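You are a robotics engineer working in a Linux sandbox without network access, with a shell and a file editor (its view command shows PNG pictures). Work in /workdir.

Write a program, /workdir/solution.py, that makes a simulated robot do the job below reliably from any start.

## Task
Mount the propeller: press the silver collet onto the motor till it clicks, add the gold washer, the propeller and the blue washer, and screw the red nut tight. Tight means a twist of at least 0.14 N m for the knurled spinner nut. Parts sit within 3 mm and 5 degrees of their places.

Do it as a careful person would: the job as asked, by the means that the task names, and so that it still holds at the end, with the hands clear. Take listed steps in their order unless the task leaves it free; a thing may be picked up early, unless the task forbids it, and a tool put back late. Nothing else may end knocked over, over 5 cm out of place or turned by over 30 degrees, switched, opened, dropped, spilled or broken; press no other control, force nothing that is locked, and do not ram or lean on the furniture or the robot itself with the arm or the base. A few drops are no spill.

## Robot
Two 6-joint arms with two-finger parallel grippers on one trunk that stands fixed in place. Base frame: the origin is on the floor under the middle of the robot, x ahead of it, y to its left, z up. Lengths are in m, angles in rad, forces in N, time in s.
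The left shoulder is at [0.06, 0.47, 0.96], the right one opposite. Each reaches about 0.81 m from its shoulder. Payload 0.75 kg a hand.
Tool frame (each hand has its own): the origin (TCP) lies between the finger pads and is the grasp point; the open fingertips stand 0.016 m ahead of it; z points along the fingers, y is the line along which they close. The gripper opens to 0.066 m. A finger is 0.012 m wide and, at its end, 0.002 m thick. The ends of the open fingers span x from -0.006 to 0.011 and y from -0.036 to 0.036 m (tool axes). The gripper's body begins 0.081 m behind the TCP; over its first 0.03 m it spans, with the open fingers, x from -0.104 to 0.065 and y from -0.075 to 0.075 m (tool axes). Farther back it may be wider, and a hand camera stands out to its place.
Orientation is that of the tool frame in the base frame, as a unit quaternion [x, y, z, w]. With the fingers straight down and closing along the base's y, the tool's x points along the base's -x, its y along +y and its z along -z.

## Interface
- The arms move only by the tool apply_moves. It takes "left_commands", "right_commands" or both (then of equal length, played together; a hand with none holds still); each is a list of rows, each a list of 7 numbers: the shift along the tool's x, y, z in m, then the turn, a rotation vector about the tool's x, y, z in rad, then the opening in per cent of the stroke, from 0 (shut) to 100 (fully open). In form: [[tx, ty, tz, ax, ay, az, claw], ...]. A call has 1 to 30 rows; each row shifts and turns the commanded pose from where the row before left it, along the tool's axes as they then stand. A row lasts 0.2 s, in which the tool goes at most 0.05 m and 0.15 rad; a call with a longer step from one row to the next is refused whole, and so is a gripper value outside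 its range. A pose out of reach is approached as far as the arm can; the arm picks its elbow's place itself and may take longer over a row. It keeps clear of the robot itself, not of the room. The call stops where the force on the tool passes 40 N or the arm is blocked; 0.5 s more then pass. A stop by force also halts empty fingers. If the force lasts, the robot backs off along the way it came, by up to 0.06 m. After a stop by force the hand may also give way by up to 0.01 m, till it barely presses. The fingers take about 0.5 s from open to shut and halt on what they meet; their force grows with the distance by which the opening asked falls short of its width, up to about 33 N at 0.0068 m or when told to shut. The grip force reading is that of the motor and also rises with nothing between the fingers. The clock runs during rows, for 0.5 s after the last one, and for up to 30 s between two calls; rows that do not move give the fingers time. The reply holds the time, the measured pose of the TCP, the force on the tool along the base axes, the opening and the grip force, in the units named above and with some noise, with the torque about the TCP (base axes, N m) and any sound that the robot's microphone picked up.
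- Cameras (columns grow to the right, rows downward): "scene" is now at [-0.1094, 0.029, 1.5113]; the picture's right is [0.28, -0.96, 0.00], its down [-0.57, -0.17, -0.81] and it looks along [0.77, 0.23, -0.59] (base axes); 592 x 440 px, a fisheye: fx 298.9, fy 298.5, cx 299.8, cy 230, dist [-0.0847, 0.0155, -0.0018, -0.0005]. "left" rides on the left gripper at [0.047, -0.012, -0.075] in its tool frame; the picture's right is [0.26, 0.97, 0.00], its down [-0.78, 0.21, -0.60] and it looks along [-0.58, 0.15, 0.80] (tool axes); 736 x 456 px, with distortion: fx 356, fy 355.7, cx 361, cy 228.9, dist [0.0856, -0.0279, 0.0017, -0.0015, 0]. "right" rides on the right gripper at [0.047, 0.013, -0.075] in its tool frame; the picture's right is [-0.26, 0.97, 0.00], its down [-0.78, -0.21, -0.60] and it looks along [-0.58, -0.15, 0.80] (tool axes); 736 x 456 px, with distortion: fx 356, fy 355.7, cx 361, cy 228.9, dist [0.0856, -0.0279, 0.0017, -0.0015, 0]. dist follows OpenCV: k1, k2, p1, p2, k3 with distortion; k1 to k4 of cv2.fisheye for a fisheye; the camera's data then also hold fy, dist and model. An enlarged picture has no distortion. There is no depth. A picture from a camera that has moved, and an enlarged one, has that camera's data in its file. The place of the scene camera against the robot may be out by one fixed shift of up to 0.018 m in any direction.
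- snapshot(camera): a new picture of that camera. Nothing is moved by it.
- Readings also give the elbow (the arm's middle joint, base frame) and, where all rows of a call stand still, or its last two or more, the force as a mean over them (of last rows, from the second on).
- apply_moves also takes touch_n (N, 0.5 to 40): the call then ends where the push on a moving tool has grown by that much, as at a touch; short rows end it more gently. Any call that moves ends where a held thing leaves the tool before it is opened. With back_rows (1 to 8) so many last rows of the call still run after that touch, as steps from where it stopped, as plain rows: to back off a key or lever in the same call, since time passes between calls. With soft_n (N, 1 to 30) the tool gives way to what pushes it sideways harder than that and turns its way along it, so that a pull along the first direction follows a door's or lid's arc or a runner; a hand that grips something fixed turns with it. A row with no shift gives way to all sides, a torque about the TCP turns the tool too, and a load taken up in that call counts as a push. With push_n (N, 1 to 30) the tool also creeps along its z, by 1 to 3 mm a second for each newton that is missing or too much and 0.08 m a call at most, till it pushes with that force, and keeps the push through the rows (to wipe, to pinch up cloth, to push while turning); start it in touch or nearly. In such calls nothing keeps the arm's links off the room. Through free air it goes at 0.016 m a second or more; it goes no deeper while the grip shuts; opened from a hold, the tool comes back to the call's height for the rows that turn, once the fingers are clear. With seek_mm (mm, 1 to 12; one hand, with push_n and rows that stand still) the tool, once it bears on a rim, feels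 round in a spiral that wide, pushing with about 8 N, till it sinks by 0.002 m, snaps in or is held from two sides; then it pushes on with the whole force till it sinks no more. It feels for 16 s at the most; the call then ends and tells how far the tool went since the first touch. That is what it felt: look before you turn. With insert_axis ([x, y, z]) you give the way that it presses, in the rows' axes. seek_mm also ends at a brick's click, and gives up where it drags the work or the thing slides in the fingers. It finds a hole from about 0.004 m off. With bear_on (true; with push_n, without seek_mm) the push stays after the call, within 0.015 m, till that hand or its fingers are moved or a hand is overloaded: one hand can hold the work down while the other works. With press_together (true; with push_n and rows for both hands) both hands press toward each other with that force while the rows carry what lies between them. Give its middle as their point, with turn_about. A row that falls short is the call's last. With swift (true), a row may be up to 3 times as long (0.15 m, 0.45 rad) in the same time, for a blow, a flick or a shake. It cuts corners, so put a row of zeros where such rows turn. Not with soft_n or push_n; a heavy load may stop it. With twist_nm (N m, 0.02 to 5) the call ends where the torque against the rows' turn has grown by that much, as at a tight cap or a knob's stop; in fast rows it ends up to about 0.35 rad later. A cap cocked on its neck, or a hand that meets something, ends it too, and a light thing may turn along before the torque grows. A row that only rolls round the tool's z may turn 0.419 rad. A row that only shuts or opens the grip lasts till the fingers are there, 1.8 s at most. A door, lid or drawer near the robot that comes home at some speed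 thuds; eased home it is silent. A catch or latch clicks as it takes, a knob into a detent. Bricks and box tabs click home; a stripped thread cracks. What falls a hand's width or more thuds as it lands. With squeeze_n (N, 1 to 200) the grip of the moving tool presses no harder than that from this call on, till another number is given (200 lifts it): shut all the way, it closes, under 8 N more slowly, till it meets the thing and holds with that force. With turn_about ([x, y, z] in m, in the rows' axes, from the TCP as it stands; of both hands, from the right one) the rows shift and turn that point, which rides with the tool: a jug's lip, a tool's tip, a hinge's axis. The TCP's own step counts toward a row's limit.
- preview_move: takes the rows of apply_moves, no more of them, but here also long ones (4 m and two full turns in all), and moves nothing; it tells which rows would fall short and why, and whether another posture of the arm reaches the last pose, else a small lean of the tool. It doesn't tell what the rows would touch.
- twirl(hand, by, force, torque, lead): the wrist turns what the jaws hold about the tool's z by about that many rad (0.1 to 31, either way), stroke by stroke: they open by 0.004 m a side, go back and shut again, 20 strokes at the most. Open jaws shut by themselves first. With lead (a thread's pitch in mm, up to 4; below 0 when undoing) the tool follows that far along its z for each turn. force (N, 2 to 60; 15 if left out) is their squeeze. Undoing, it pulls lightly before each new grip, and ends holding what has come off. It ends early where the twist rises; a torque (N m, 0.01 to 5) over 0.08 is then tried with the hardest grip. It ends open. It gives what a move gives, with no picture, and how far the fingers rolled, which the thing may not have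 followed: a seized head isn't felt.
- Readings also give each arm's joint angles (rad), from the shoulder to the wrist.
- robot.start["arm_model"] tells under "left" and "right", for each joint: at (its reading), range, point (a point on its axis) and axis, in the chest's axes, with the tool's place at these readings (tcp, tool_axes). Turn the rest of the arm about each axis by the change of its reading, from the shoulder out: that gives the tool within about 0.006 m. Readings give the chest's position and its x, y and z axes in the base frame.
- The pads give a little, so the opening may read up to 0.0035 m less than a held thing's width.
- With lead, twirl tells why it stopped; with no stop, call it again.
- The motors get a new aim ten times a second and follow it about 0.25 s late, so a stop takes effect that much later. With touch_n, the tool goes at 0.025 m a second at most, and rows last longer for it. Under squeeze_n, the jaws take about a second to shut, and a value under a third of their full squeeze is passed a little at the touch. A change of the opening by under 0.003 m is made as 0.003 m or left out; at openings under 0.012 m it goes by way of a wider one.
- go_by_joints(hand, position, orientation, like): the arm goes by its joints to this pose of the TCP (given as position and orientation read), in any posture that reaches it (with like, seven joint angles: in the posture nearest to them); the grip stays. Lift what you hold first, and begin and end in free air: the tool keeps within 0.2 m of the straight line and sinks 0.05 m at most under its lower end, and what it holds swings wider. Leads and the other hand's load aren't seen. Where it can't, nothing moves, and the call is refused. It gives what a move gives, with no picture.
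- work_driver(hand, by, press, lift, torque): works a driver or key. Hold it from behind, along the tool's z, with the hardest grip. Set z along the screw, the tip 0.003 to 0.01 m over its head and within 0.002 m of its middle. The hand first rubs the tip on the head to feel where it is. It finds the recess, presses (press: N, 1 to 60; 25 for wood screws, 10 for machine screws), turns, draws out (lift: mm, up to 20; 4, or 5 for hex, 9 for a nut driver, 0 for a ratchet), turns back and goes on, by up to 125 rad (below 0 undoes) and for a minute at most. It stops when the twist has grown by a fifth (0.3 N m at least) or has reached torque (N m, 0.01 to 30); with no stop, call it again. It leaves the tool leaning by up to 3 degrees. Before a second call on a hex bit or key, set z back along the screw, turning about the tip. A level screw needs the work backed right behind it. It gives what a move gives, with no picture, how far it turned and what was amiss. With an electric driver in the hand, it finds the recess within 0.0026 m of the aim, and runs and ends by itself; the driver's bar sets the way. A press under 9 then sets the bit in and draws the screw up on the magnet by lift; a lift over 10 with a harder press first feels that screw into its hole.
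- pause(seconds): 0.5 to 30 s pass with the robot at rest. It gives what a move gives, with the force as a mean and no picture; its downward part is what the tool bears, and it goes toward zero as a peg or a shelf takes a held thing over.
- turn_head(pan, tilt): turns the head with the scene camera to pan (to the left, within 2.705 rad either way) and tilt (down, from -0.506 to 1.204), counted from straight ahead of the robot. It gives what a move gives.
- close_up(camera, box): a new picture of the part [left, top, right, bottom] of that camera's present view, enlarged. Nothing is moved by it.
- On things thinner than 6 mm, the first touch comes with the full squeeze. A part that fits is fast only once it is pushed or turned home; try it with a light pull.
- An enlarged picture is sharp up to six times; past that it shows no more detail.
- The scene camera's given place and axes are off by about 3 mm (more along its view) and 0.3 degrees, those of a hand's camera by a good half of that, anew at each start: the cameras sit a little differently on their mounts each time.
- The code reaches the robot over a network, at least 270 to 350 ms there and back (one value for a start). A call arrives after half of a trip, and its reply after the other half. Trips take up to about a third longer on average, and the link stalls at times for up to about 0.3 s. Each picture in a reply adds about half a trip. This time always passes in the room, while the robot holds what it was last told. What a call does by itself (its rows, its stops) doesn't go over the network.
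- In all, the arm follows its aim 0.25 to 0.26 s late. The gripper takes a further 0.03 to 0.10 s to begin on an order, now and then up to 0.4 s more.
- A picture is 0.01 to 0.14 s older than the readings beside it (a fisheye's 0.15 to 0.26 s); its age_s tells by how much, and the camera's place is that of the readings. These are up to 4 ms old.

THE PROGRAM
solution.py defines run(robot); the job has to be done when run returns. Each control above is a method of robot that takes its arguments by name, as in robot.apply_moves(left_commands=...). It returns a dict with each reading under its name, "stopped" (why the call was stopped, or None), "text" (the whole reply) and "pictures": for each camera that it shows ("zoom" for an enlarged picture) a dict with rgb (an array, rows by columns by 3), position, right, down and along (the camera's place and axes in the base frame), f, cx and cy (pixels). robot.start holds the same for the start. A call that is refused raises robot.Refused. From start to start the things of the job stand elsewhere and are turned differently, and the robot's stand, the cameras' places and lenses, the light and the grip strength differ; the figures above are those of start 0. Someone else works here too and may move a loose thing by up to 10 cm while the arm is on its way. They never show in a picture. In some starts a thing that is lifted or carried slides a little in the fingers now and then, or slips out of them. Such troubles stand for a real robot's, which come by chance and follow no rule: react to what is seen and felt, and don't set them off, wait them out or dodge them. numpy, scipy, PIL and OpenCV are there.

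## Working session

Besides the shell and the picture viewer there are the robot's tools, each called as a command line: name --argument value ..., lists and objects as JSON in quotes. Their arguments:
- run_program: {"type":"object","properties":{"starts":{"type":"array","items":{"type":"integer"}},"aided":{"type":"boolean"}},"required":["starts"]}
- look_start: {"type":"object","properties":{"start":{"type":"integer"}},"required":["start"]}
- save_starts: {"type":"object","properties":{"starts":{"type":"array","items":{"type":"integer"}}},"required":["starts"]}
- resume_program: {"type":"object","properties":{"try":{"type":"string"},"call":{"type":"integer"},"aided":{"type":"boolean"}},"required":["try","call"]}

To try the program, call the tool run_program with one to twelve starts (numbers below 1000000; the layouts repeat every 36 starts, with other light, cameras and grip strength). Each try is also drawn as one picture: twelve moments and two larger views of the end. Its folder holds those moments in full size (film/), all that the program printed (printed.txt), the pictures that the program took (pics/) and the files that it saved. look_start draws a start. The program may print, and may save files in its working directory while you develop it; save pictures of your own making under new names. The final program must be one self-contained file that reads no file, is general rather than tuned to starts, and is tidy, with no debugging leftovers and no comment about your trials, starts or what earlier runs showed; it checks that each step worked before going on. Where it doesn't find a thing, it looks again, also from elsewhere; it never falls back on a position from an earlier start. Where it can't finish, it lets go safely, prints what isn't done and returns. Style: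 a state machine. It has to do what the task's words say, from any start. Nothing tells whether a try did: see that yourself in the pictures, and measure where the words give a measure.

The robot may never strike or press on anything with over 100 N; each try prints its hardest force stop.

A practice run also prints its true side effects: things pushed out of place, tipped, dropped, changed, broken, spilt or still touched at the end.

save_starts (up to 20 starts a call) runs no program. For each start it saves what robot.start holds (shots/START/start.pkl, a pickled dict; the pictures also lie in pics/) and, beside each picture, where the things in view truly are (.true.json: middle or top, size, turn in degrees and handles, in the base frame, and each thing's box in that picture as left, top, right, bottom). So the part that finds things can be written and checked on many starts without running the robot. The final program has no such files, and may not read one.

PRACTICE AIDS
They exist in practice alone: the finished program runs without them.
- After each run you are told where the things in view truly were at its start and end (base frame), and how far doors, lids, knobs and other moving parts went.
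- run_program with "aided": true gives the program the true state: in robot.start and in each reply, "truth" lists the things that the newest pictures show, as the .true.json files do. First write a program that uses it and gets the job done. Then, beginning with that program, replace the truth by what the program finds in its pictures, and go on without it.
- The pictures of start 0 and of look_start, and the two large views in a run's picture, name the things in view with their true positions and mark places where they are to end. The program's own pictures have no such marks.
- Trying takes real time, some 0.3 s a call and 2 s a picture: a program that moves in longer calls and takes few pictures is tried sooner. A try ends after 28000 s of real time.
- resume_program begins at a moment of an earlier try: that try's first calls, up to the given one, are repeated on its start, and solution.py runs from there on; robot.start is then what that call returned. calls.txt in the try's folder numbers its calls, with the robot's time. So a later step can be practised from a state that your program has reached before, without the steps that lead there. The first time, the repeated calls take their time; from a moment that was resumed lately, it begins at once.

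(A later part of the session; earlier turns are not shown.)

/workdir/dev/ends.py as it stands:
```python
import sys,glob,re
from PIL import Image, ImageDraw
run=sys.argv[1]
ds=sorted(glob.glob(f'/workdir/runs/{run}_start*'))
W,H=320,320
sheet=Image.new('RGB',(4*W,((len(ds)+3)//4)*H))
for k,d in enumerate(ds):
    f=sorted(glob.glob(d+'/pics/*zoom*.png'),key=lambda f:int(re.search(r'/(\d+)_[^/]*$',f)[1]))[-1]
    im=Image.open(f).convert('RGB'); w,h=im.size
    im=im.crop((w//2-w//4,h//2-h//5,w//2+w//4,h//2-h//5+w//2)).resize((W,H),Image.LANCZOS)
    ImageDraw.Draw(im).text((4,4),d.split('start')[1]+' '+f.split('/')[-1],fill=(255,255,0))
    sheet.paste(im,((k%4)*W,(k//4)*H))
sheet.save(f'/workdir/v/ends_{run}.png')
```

```bash
cd /workdir && python3 dev/ends.py 037 && python3 dev/ends.py 038 && cmp solution.py runs/038_start275/solution.py && cmp solution.py runs/036_start240/solution.py && echo same; grep -h "twist" runs/03[678]_start*/printed.txt | awk '{print $7}' | sort -n | sed -n '1p;$p'; grep -c interrupted runs/03[678]_start*/printed.txt | grep -v ":0"; python3 -m pyflakes solution.py 2>&1 | head; grep -n -i "#.*\(trial\|start [0-9]\|run \|earlier\|debug\|todo\)" solution.py; cat src/20_view.py src/25_hand.py src/38_search.py src/40_bench.py
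```

```text
same
0.26
0.51
runs/036_start245/printed.txt:1
runs/036_start251/printed.txt:1
runs/037_start259/printed.txt:2
runs/038_start266/printed.txt:1
python3.13: No module named pyflakes


# ---------------------------------------------------------------- pictures

class View:
    """A picture with its camera: pose (x right, y down, z ahead), lens and white balance."""

    def __init__(self, rgb, pose, focal, centre, model=None, lens=None, wood=None):
        self.rgb, self.pose, self.model, self.lens = rgb, pose, model, lens
        self.focal, self.centre = np.asarray(focal, float), np.asarray(centre, float)
        self.wood = wood
        self.valid = None
        self.hand = None
        self.placed = True
        self.maps = {}

    @classmethod
    def of(cls, picture):
        axes = np.array([picture["right"], picture["down"], picture["along"]], float).T
        pose = frame(picture["position"], Rotation.from_matrix(axes).as_matrix())
        return cls(picture["rgb"], pose, (picture["f"], picture.get("fy", picture["f"])),
                   (picture["cx"], picture["cy"]), picture.get("model"), picture.get("dist"))

    @property
    def eye(self):
        return self.pose[:3, 3]

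    def distort(self, x, y):
        if self.model == "fisheye":
            r = np.hypot(x, y) + 1e-12
            t = np.arctan(r)
            gain = t * np.polyval([*self.lens[3::-1], 1.0], t * t) / r
            return x * gain, y * gain
        if self.model:
            k1, k2, p1, p2, k3 = self.lens
            r2 = np.minimum(x * x + y * y, 2.5)
            gain = 1 + r2 * (k1 + r2 * (k2 + r2 * k3))
            return (x * gain + 2 * p1 * x * y + p2 * (r2 + 2 * x * x),
                    y * gain + 2 * p2 * x * y + p1 * (r2 + 2 * y * y))
        return x, y

    def project(self, points):
        local = (np.asarray(points) - self.eye) @ self.pose[:3, :3]
        depth = np.maximum(local[..., 2], 1e-4)
        plane = self.distort(local[..., 0] / depth, local[..., 1] / depth)
        return np.stack(plane, -1) * self.focal + self.centre

    def contains(self, pixels, margin=2):
        height, width = self.rgb.shape[:2]
        return ((pixels >= margin) & (pixels < (width - margin, height - margin))).all(-1)

    def off_centre(self, point):
        return np.abs(self.project(point) / self.rgb.shape[1::-1] - 0.5).max()

    def pixel_size(self, point):
        return ((point - self.eye) @ self.pose[:3, 2]) / self.focal[0]

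    def from_above(self, corner, size, step):
        """This picture as a camera at the same place would take it looking straight down.

        Rows run along x and columns along y of the bench top, from `corner` on.
        """
        focal = (self.eye[2] - BENCH_Z) / step
        axes = np.array([[0.0, 1.0, 0.0], [1.0, 0.0, 0.0], [0.0, 0.0, -1.0]])
        centre = ((self.eye[:2] - corner) / step)[::-1]
        cells = grid(np.arange(size[0]), np.arange(size[1])) * step + corner
        pixels = self.project(np.c_[cells, np.full(len(cells), BENCH_Z)])
        pixels = pixels.reshape(*size, 2).astype(np.float32)
        top = View(cv2.remap(self.rgb, pixels, None, cv2.INTER_LINEAR), frame(self.eye, axes),
                   (focal, focal), centre, wood=self.wood)
        top.valid = self.contains(pixels)
        return top

    def reduced(self, size, point):
        """The same view with pixels that have at least this size at the point."""
        factor = max(size / self.pixel_size(point), 1)
        rgb = cv2.resize(self.rgb, None, fx=1 / factor, fy=1 / factor, interpolation=cv2.INTER_AREA)
        small = View(rgb, self.pose, self.focal / factor, (self.centre + 0.5) / factor - 0.5,
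                     self.model, self.lens, self.wood)
        small.hand = self.hand
        return small

    def tones(self):
        """Log brightness, log red/green and log green/blue of each pixel."""
        logs = np.log(cv2.GaussianBlur(self.rgb.astype(np.float32), (0, 0), 0.8) + 4)
        return np.dstack([logs.max(2), logs[..., 0] - logs[..., 1], logs[..., 1] - logs[..., 2]])

    def find_wood(self):
        """The tone of the bench top, which serves as this camera's white balance."""
        tones = self.tones()[::3, ::3].reshape(-1, 3)
        brown = ((tones > (3.8, 0.08, 0.12)) & (tones < (5.54, 0.6, 0.8))).all(1)
        return np.median(tones[brown], 0) if brown.sum() > 500 else None

    def colour(self, name):
        """How well each pixel fits the named colour, from 0 to 1."""
        if name not in self.maps:
            tones = self.tones() - np.float32(self.wood)
            low, high, soft = (np.float32(x) for x in COLOURS[name])
            fit = np.clip(1 + np.minimum(tones - low, high - tones) / soft, 0, 1).min(2)
            if name == "shiny":
                fit *= self.glitter(tones[..., 0])
            self.maps[name] = fit if self.valid is None else fit * self.valid
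        return self.maps[name]

    def glitter(self, light):
        """How much the brightness varies over a few millimetres, from 0 to 1."""
        size = np.clip(1.2 * MM * self.focal[0] / max(self.eye[2] - BENCH_Z, 0.1), 1, 10)
        detail = np.abs(light - cv2.GaussianBlur(light, (0, 0), 1.5 * size))
        return np.clip(cv2.GaussianBlur(detail, (0, 0), size) / 0.06 - 0.3, 0, 1)

    def edges(self):
        """Edge strength from 0 to 1 for each of eight edge directions, a little spread out."""
        if "edges" not in self.maps:
            image = cv2.GaussianBlur(self.rgb.astype(np.float32), (0, 0), 0.7)
            level = cv2.GaussianBlur(image, (0, 0), 2.5) + 12
            dx, dy = (contrast(cv2.Sobel(image, -1, *d) / 8 / level) for d in ((1, 0), (0, 1)))
            xx, yy, xy = (dx * dx).sum(2), (dy * dy).sum(2), (dx * dy).sum(2)
            strength, direction = np.sqrt(xx + yy), np.arctan2(2 * xy, xx - yy)
            strength = strength / (strength + 0.08)
            layers = []
            for k in range(8):
                layer = strength * np.maximum(np.cos(direction - k * np.pi / 4), 0) ** 2
                layer = cv2.GaussianBlur(cv2.dilate(layer, np.ones((2, 2))), (0, 0), 0.8)
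                layers.append(layer)
            self.maps["edges"] = np.array(layers)
        return self.maps["edges"]


def contrast(change):
    """A relative change of colour, weighted so that hue counts for more than shade."""
    shade = change.mean(-1, keepdims=True)
    return 0.5 * shade + 1.5 * (change - shade)


TYPICAL_WOOD = np.array([4.9, 0.24, 0.33])
# Ranges of brightness, red/green and green/blue (logs, relative to the wood), and their softness.
COLOURS = {
    "wood": ((-1.2, -0.06, -0.1), (0.7, 0.06, 0.1), (0.2, 0.04, 0.06)),
    "red": ((-1.3, 0.45, -0.7), (1.5, 4.0, 0.15), (0.3, 0.2, 0.2)),
    "gold": ((-1.3, -0.25, 0.45), (1.5, 0.25, 4.0), (0.3, 0.1, 0.2)),
    "blue": ((-1.3, -4.0, -2.0), (1.5, -0.75, -0.75), (0.3, 0.2, 0.15)),
    "orange": ((-0.3, 0.17, 0.1), (1.5, 0.7, 0.9), (0.3, 0.08, 0.1)),
    "grey": ((-1.2, -0.6, -0.65), (0.3, -0.25, -0.28), (0.3, 0.1, 0.1)),
    "silver": ((-0.4, -0.5, -0.6), (1.5, -0.15, -0.15), (0.4, 0.1, 0.1)),
    "shiny": ((-0.9, -0.5, -0.6), (1.5, -0.03, -0.03), (0.4, 0.1, 0.1)),
    "black": ((-4.0, -0.6, -0.7), (-1.1, 0.2, 0.1), (0.3, 0.2, 0.2)),
}


# ---------------------------------------------------------------- the shape of a hand

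# The hand's body as boxes in the tool frame: the lowest and the highest corner of each.
BODY = np.array([
    [(-28, -48, -80), (28, 48, -40)], [(-39, -76, -104), (18, 76, -78)],
    [(18, -25, -112), (65, 25, -73)], [(-103, -22, -139), (-39, 22, -91)],
    [(-117, -22, -139), (-103, 22, -112)], [(-40, -45, -160), (40, 45, -104)],
    [(-35, -35, -235), (35, 35, -160)]], np.float32) * MM
BODY_CORNERS = np.vstack([grid(*box.T) for box in BODY])
FINGERTIPS = grid([0.5 * MM, 6.5 * MM], [-0.5, 0.5], [16 * MM])
PINCH = np.array([3.0, 0.0, 10.5]) * MM


def finger_gap(points, shut, opened):
    """Distance of points in the tool frame from the fingers, between these two openings."""
    x, y, back = points[..., 0], np.abs(points[..., 1]), 16 * MM - points[..., 2]
    return np.max([-back, back - 60 * MM, 0.92 * (0.5 * MM - 0.41 * back - x),
                   x - 6.5 * MM - 0.22 * back, shut / 2 - 1.1 * MM + 0.1 * back - y,
                   0.92 * (y - opened / 2 - 1 * MM - 0.42 * back)], 0)


def body_gap(points):
    """Distance of points in the tool frame from the hand's body."""
    x, y, z = np.moveaxis(points, -1, 0)
    gap = np.inf
    for low, high in BODY:
        outside = [np.maximum(low[k] - c, c - high[k]) for k, c in enumerate((x, y, z))]
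        gap = np.minimum(gap, np.maximum(np.maximum(outside[0], outside[1]), outside[2]))
    return gap


def in_frames(poses, points):
    """The points as seen from each of a stack of poses."""
    return np.float32(points - poses[..., None, :3, 3]) @ np.float32(poses[..., :3, :3])


# ---------------------------------------------------------------- searching for parts

def lying(shape, tilt, height, step, sweep=360):
    """Poses of the shape with its axis tilted from the upright and its middle at this height,
    facing all ways round in steps of so many degrees."""
    turns = spin(2, np.arange(0, sweep, step) * DEG)
    return list(frame(height * UP) @ turns @ spin(1, tilt * DEG) @ frame(-shape.middle))


# The ways in which a thing may rest on the bench, as poses with its middle over the origin.
RESTING = {
    MOTOR: [np.eye(4)],
    COLLET: [np.eye(4), *lying(COLLET, 96, 6 * MM, 12)],
    GOLD: [np.eye(4), *lying(GOLD, 90, GOLD.radius, 15, 180)],
    PROPELLER: list(spin(2, np.arange(0, 180, 3) * DEG)),
    BLUE: [np.eye(4)],
    NUT: [np.eye(4), *lying(NUT, 90, NUT.radius, 12)],
}
# The same for things that lie partly or wholly on something else.
PROPPED = {
    COLLET: [*lying(COLLET, 84, 9 * MM, 12), *lying(COLLET, 109, 10 * MM, 12)],
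    GOLD: lying(GOLD, 22, 11 * MM, 45),
    BLUE: [frame(PEG_SEAT * UP)],
    NUT: [*lying(NUT, 104, 15 * MM, 12), *lying(NUT, 20, 23 * MM, 45)],
}
PLATE = np.array([42, 55, 8]) * MM


def lies_down(pose):
    return abs(pose[2, 2]) < 0.5


def turned(pose, turn, point):
    """The pose turned by this rotation vector about the point."""
    return frame(point, rot(turn)) @ frame(-point) @ pose


def search(view, shape, spots, count=4):
    """The likeliest resting poses of the shape over the given spots (x, y), the best first."""
    resting = RESTING[shape] + (PROPPED[shape] if shape in (GOLD, BLUE) else [])
    spots = grounded(spots)
    blur = 0.4 * shape.radius / view.pixel_size(spots.mean(0))
    tinted = cv2.GaussianBlur(view.colour(shape.colour), (0, 0), blur)
    spots = spots[look_up(view, tinted, apply(resting[-1], [shape.middle]), spots)[:, 0] > 0.15]
    if shape is PROPELLER:
        spots = spots[between_tips(view, spots)]
    side = 0.2 * (view.eye[2] - BENCH_Z)
    cells, found = np.floor(spots[:, :2] / side) @ (1000, 1), []
    for cell in np.unique(cells):
        group = spots[cells == cell]
        centre = group.mean(0)
        scores = np.array([scan(view, shape, shifted(pose, centre), group - centre)
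                           for pose in resting])
        for _ in range(2):
            k, i = np.unravel_index(scores.argmax(), scores.shape)
            found.append((scores[k, i], shifted(resting[k], group[i])))
            scores[:, norm(group - group[i]) < 15 * MM] = 0
    best = []
    for score, pose in sorted(found, key=lambda entry: -entry[0]):
        if score > 0 and all(norm(apply(pose - other, shape.middle)) > 8 * MM for other in best):
            best.append(pose)
    return best[:count]


def between_tips(view, spots):
    """Which spots have something orange at the distance of a blade's tip."""
    orange = cv2.GaussianBlur(view.colour("orange"), (0, 0), 2)
    tips = look_up(view, orange, ring(116 * MM, 6 * MM, 90), spots)
    return tips.max(1, initial=0) > 0.6


def headroom(shape, pose, motor, shifts=UNMOVED):
    """How high the part, moved by each of the shifts, is over the ground or the stand's plate."""
    points = apply(pose, shape.skin[0]) - (*motor[:2, 3], grounded(pose[:3, 3])[2])
    points = points[points[:, 2] < points[:, 2].min() + PLATE[2]]
    x, y, z = (np.float32(points[:, k]) + np.float32(shifts[:, k, None]) for k in range(3))
    on_plate = (np.abs(x) < PLATE[0] - 2 * MM) & (np.abs(y) < PLATE[1] - 2 * MM)
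    return (z - PLATE[2] * on_plate).min(1)


def laid_down(shape, pose):
    """The pose on bare ground that is most like this one."""
    axis = pose[:2, 0 if shape is PROPELLER else 2]
    spot = frame(grounded(apply(pose, shape.middle)))
    return spot @ spin(2, np.arctan2(axis[1], axis[0])) @ RESTING[shape][int(lies_down(pose))]


def shortlist(views, shape, poses, shifts, motor, others, count):
    """Each pose moved by the shift that suits it best in the views; only the best few of them."""
    found = []
    for pose in poses:
        scores = sum(scan(view, shape, pose, shifts, others, colourless=0.8) for view in views)
        scores *= headroom(shape, pose, motor, shifts) > -2 * MM
        for _ in range(2):
            best = shifts[scores.argmax()]
            found.append((scores.max(), shifted(pose, best)))
            scores[norm(shifts - best) < 5 * MM] = 0
    return [pose for _, pose in sorted(found, key=lambda entry: -entry[0])[:count]]


def triangulate(views, shape, lead, motor, others):
    """The pose of a part that the first view shows near the lead, given a second from elsewhere."""
    middle = apply(lead, shape.middle)
    ray = (views[0].eye - middle) / (views[0].eye - middle)[2]
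    if shape is PROPELLER:
        poses, reach = [laid_down(shape, lead)], 4 * MM
    else:
        poses = [shifted(pose, grounded(middle)) for pose in RESTING[shape] + PROPPED[shape]]
        poses = [shifted(p, (apply(p, shape.middle) - middle)[2] * ray * (1, 1, 0)) for p in poses]
        reach = max(shape.height / 2, 12 * MM)
    shifts = grid(span(reach, 2 * MM), span(reach, 2 * MM), [0])
    shifts = np.vstack([shifts + rise * ray for rise in np.arange(0, 16 * MM, 2.5 * MM)])
    coarse, fine = ([view.reduced(size * MM, middle) for view in views] for size in (0.8, 0.45))
    poses = shortlist(coarse, shape, poses, shifts, motor, others, 20)
    poses = [turned(pose, turn * UP, apply(pose, shape.middle))
             for pose in poses for turn in (span(4 * DEG, 4 * DEG) if lies_down(pose) else [0])]
    poses = shortlist(fine, shape, poses, grid(*[span(1.4 * MM, 0.7 * MM)] * 3), motor, others, 4)

    def merit(found):
        return found.score * (headroom(shape, found.pose, motor)[0] > -2 * MM)

    spread = leeway(1, {GOLD: 8, PROPELLER: 1.5, BLUE: 1.5}.get(shape, 5))
    best = max((fit(views, shape, pose, spread, others) for pose in poses), key=merit)
    level = leeway((1.5, 1.5, 0.3), (0.5, 0.5, 4))
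    flat = fit(views, shape, laid_down(shape, best.pose), level, others)
    if merit(flat) > 0.85 * merit(best):
        best = flat
    found = judge(views[1:], shape, best.pose, others) if merit(best) > 0 else Fit(lead)
    found.pose = shifted(found.pose, max(-headroom(shape, found.pose, motor)[0], 0) * UP)
    return found


def in_fingers(views, shape, pose, tool, others):
    """The pose of a held part, which may have slid or swung from the expected one."""
    middle = apply(pose, shape.middle)
    coarse = [view.reduced(0.45 * MM, middle) for view in views]
    shifts = grid(span(10 * MM, MM), [0], span(10 * MM, MM)) @ tool[:3, :3].T
    starts = []
    for swing in span(48 * DEG, 6 * DEG):
        swung = turned(pose, swing * tool[:3, 1], apply(tool, PINCH))
        scores = sum(scan(view, shape, swung, shifts, others) for view in coarse)
        starts.append((scores.max(), shifted(swung, shifts[scores.argmax()])))
    starts.sort(key=lambda entry: -entry[0])
    spread = leeway((2.5, 0.8, 2.5), (1.5, 5, 1.5), tool[:3, :3])
    expected = fit(views, shape, pose, spread, others)
    slid = best_of(fit(views, shape, start, spread, others) for _, start in starts[:2])
    return slid if slid.score > 1.15 * expected.score else expected


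def with_blades(view, hub):
    """The propeller's pose at this place, turned the way that the view shows its blades."""
    return max(hub @ np.array(RESTING[PROPELLER]),
               key=lambda pose: colour_score(view, PROPELLER, pose, UNMOVED)[0])


def on_axis(views, shape, seat, rise, others):
    """The pose of a part that sits on its seat, or up to `rise` above it."""
    if shape is PROPELLER:
        seat = with_blades(views[0], seat)
    coarse = [view.reduced(0.45 * MM, seat[:3, 3]) for view in views]
    heights = np.arange(-MM, rise, MM)
    scores = [sum(scan(view, shape, shifted(seat, height * UP), UNMOVED, others)[0]
                  for view in coarse) for height in heights]
    starts = (seat, shifted(seat, heights[np.argmax(scores)] * UP))
    spread = leeway((0.4, 0.4, 1.5), 1.5)
    return best_of(fit(views, shape, start, spread, others) for start in starts)


# ---------------------------------------------------------------- the map of the bench

def on_bench(pose, rays):
    """Where rays, given in a camera's axes, meet the bench top (x, y)."""
    rays = rays @ pose[:3, :3].T
    return pose[:2, 3] + rays[:, :2] * ((BENCH_Z - pose[2, 3]) / rays[:, 2:])


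def rays_to(pose, spots):
    return apply(inverse(pose), np.c_[spots, np.full(len(spots), BENCH_Z)])


def grain(top):
    """The fine pattern of the bare wood in a view from above, and where the wood is bare."""
    bare = cv2.erode((top.colour("wood") > 0.5).astype(np.float32), np.ones((7, 7)))

    def blur(image, sigma):
        return (cv2.GaussianBlur(image * bare, (0, 0), sigma)
                / (cv2.GaussianBlur(bare, (0, 0), sigma) + 1e-4))

    light = np.log(top.rgb.sum(2, dtype=np.float32) + 3)
    detail = blur(light, 0.9) - blur(light, 4)
    return np.clip(detail / (np.sqrt(blur(detail ** 2, 5)) + 0.003), -2, 2) * bare, bare


class BenchMap:
    """The head camera's enlarged pictures, joined into one view from above."""

    CORNER = np.array([0.15, -0.55])
    SIZE = (700, 1200)

    def __init__(self, tiles):
        self.tiles = tiles
        self.camera = tiles[0].pose
        self.grain = np.zeros(self.SIZE, np.float32)
        bare, count = np.zeros_like(self.grain), np.zeros_like(self.grain)
        colours = np.zeros(self.SIZE + (3,), np.float32)
        for tile in tiles:
            self.top = tile.from_above(self.CORNER, self.SIZE, MM)
            pattern, weight = grain(self.top)
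            self.grain += pattern
            bare += weight
            colours += self.top.rgb * self.top.valid[..., None]
            count += self.top.valid
        self.grain /= np.maximum(bare, 1)
        self.top.rgb = (colours / np.maximum(count, 1)[..., None]).astype(np.uint8)
        self.top.valid, self.top.maps = count > 0, {}

    def cell(self, points):
        cells = np.rint((np.asarray(points)[..., :2] - self.CORNER) / MM).astype(int)
        return np.clip(cells, 0, np.array(self.SIZE) - 1)

    def match(self, view, half, reach, stride):
        """Patches of grain in the view: their rays, and their places on the map."""
        low, high = self.cell(view.eye - 0.36), self.cell(view.eye + 0.36)
        if (high - low).min() < 60:
            return np.zeros((0, 3)), np.zeros((0, 2))
        corner = self.CORNER + low * MM
        pattern, bare = grain(view.from_above(corner, high - low, MM))
        side = 2 * half + 1
        share = cv2.blur(bare, (side, side))
        known = np.pad(self.grain, reach + half)[low[0]:, low[1]:]
        found = []
        for i, j in grid(*(np.arange(half, n - half, stride) for n in high - low)):
            if share[i, j] < 0.7:
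                continue
            patch = pattern[i - half:i + half + 1, j - half:j + half + 1]
            window = known[i:i + side + 2 * reach, j:j + side + 2 * reach]
            likeness = cv2.matchTemplate(window, patch, cv2.TM_CCORR) / patch.size
            a, b = np.unravel_index(likeness.argmax(), likeness.shape)
            if 0 < a < 2 * reach and 0 < b < 2 * reach and likeness[a, b] > 0.12:
                found.append((i, j, i + a - reach + summit(*likeness[a - 1:a + 2, b]),
                              j + b - reach + summit(*likeness[a, b - 1:b + 2])))
        found = np.reshape(found, (-1, 4)) * MM + np.tile(corner, 2)
        return rays_to(view.pose, found[:, :2]), found[:, 2:]

    def place(self, view, rough):
        """Correct the view's pose by the grain; gives the matches that agree, or None."""
        start = view.pose
        stages = [(16, 50, 20, 1.0)] * rough + [(12, 8, 16, 0.5), (10, 3, 12, 0.3)]
        for half, reach, stride, tolerance in stages:
            rays, spots = self.match(view, half, reach, stride)
            if reach > 10 and len(spots):
                agree = consensus(on_bench(view.pose, rays), spots)
                rays, spots = rays[agree], spots[agree]
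            if len(spots) < 6:
                view.pose = start
                return None
            pose = view.pose

            def misfit(step):
                errors = (on_bench(nudged(pose, step), rays) - spots) / (tolerance * MM)
                return np.r_[errors.ravel(), step[:3] / 0.02, step[3:] / 0.08]

            solved = least_squares(misfit, np.zeros(6), loss="cauchy",
                                   x_scale=[MM] * 3 + [0.005] * 3)
            view.pose = nudged(pose, solved.x)
        agree = norm(on_bench(view.pose, rays) - spots) < 0.6 * MM
        if agree.sum() < max(25, 0.4 * len(spots)):
            view.pose = start
            return None
        return rays[agree], spots[agree]


def summit(before, at, after):
    return 0.5 * (before - after) / (before - 2 * at + after - 1e-9)


def consensus(expected, spots):
    """The largest group of matches that are displaced alike."""
    shift, apart = spots - expected, norm(expected[:, None] - expected)
    alike = norm(shift[:, None] - shift) < 1.5 * MM + 0.1 * apart
    neighbours = (alike & (apart < 0.08)).sum(1)
    return alike[neighbours.argmax()] & (neighbours >= 3)
```

View /workdir/v/ends_037.png

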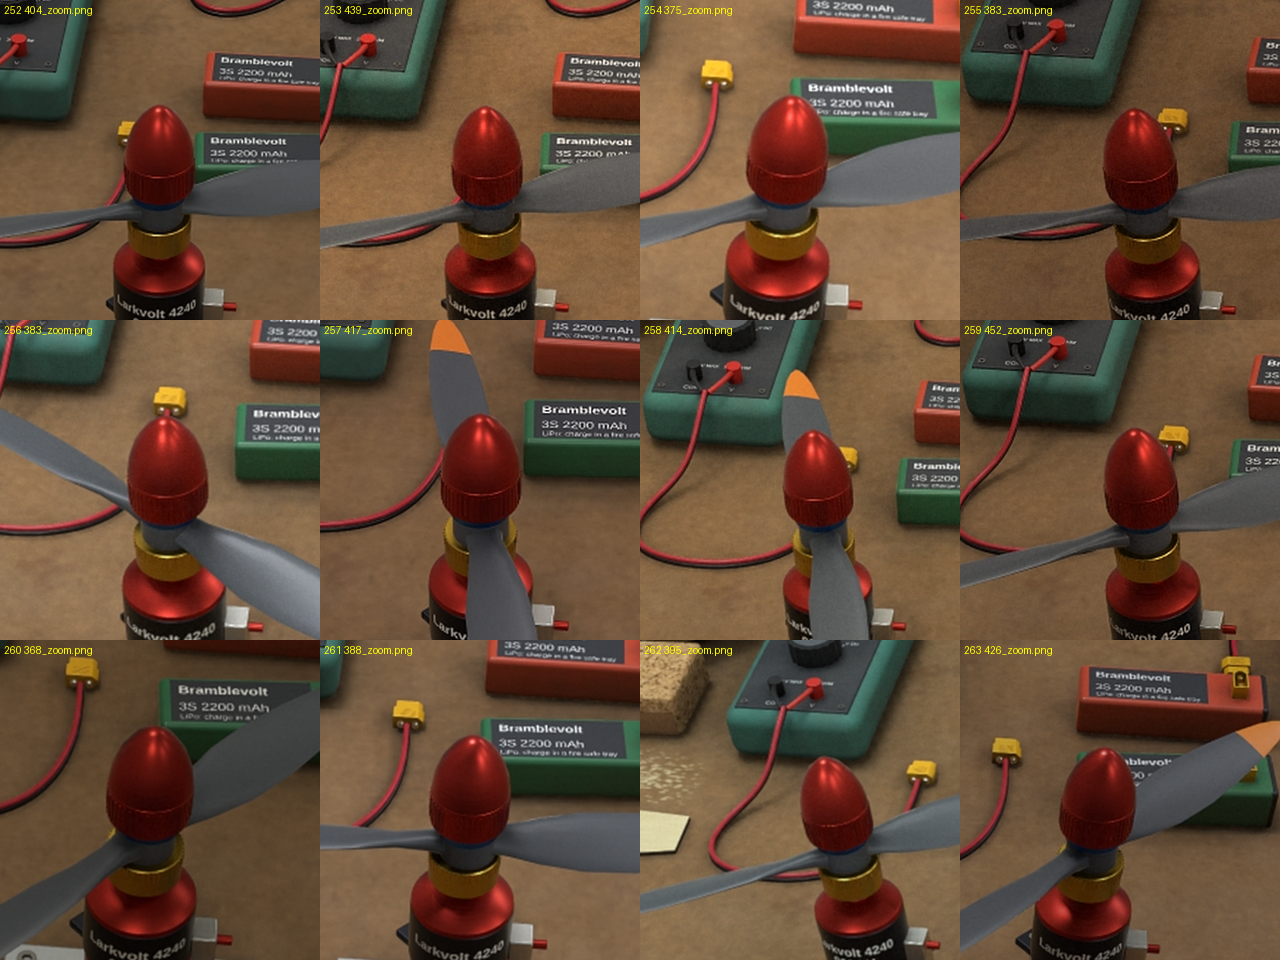

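View /workdir/v/ends_038.png

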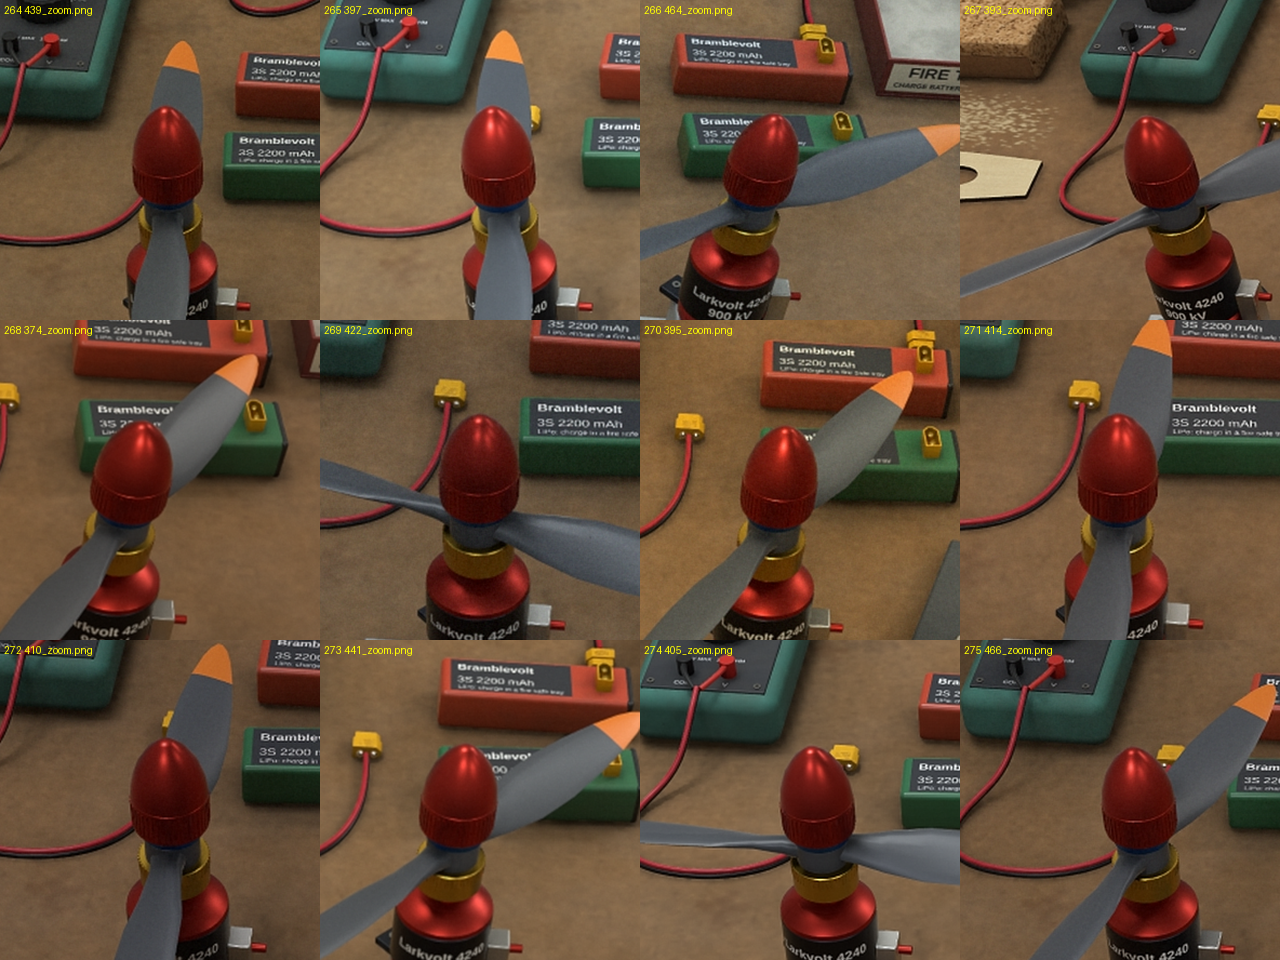

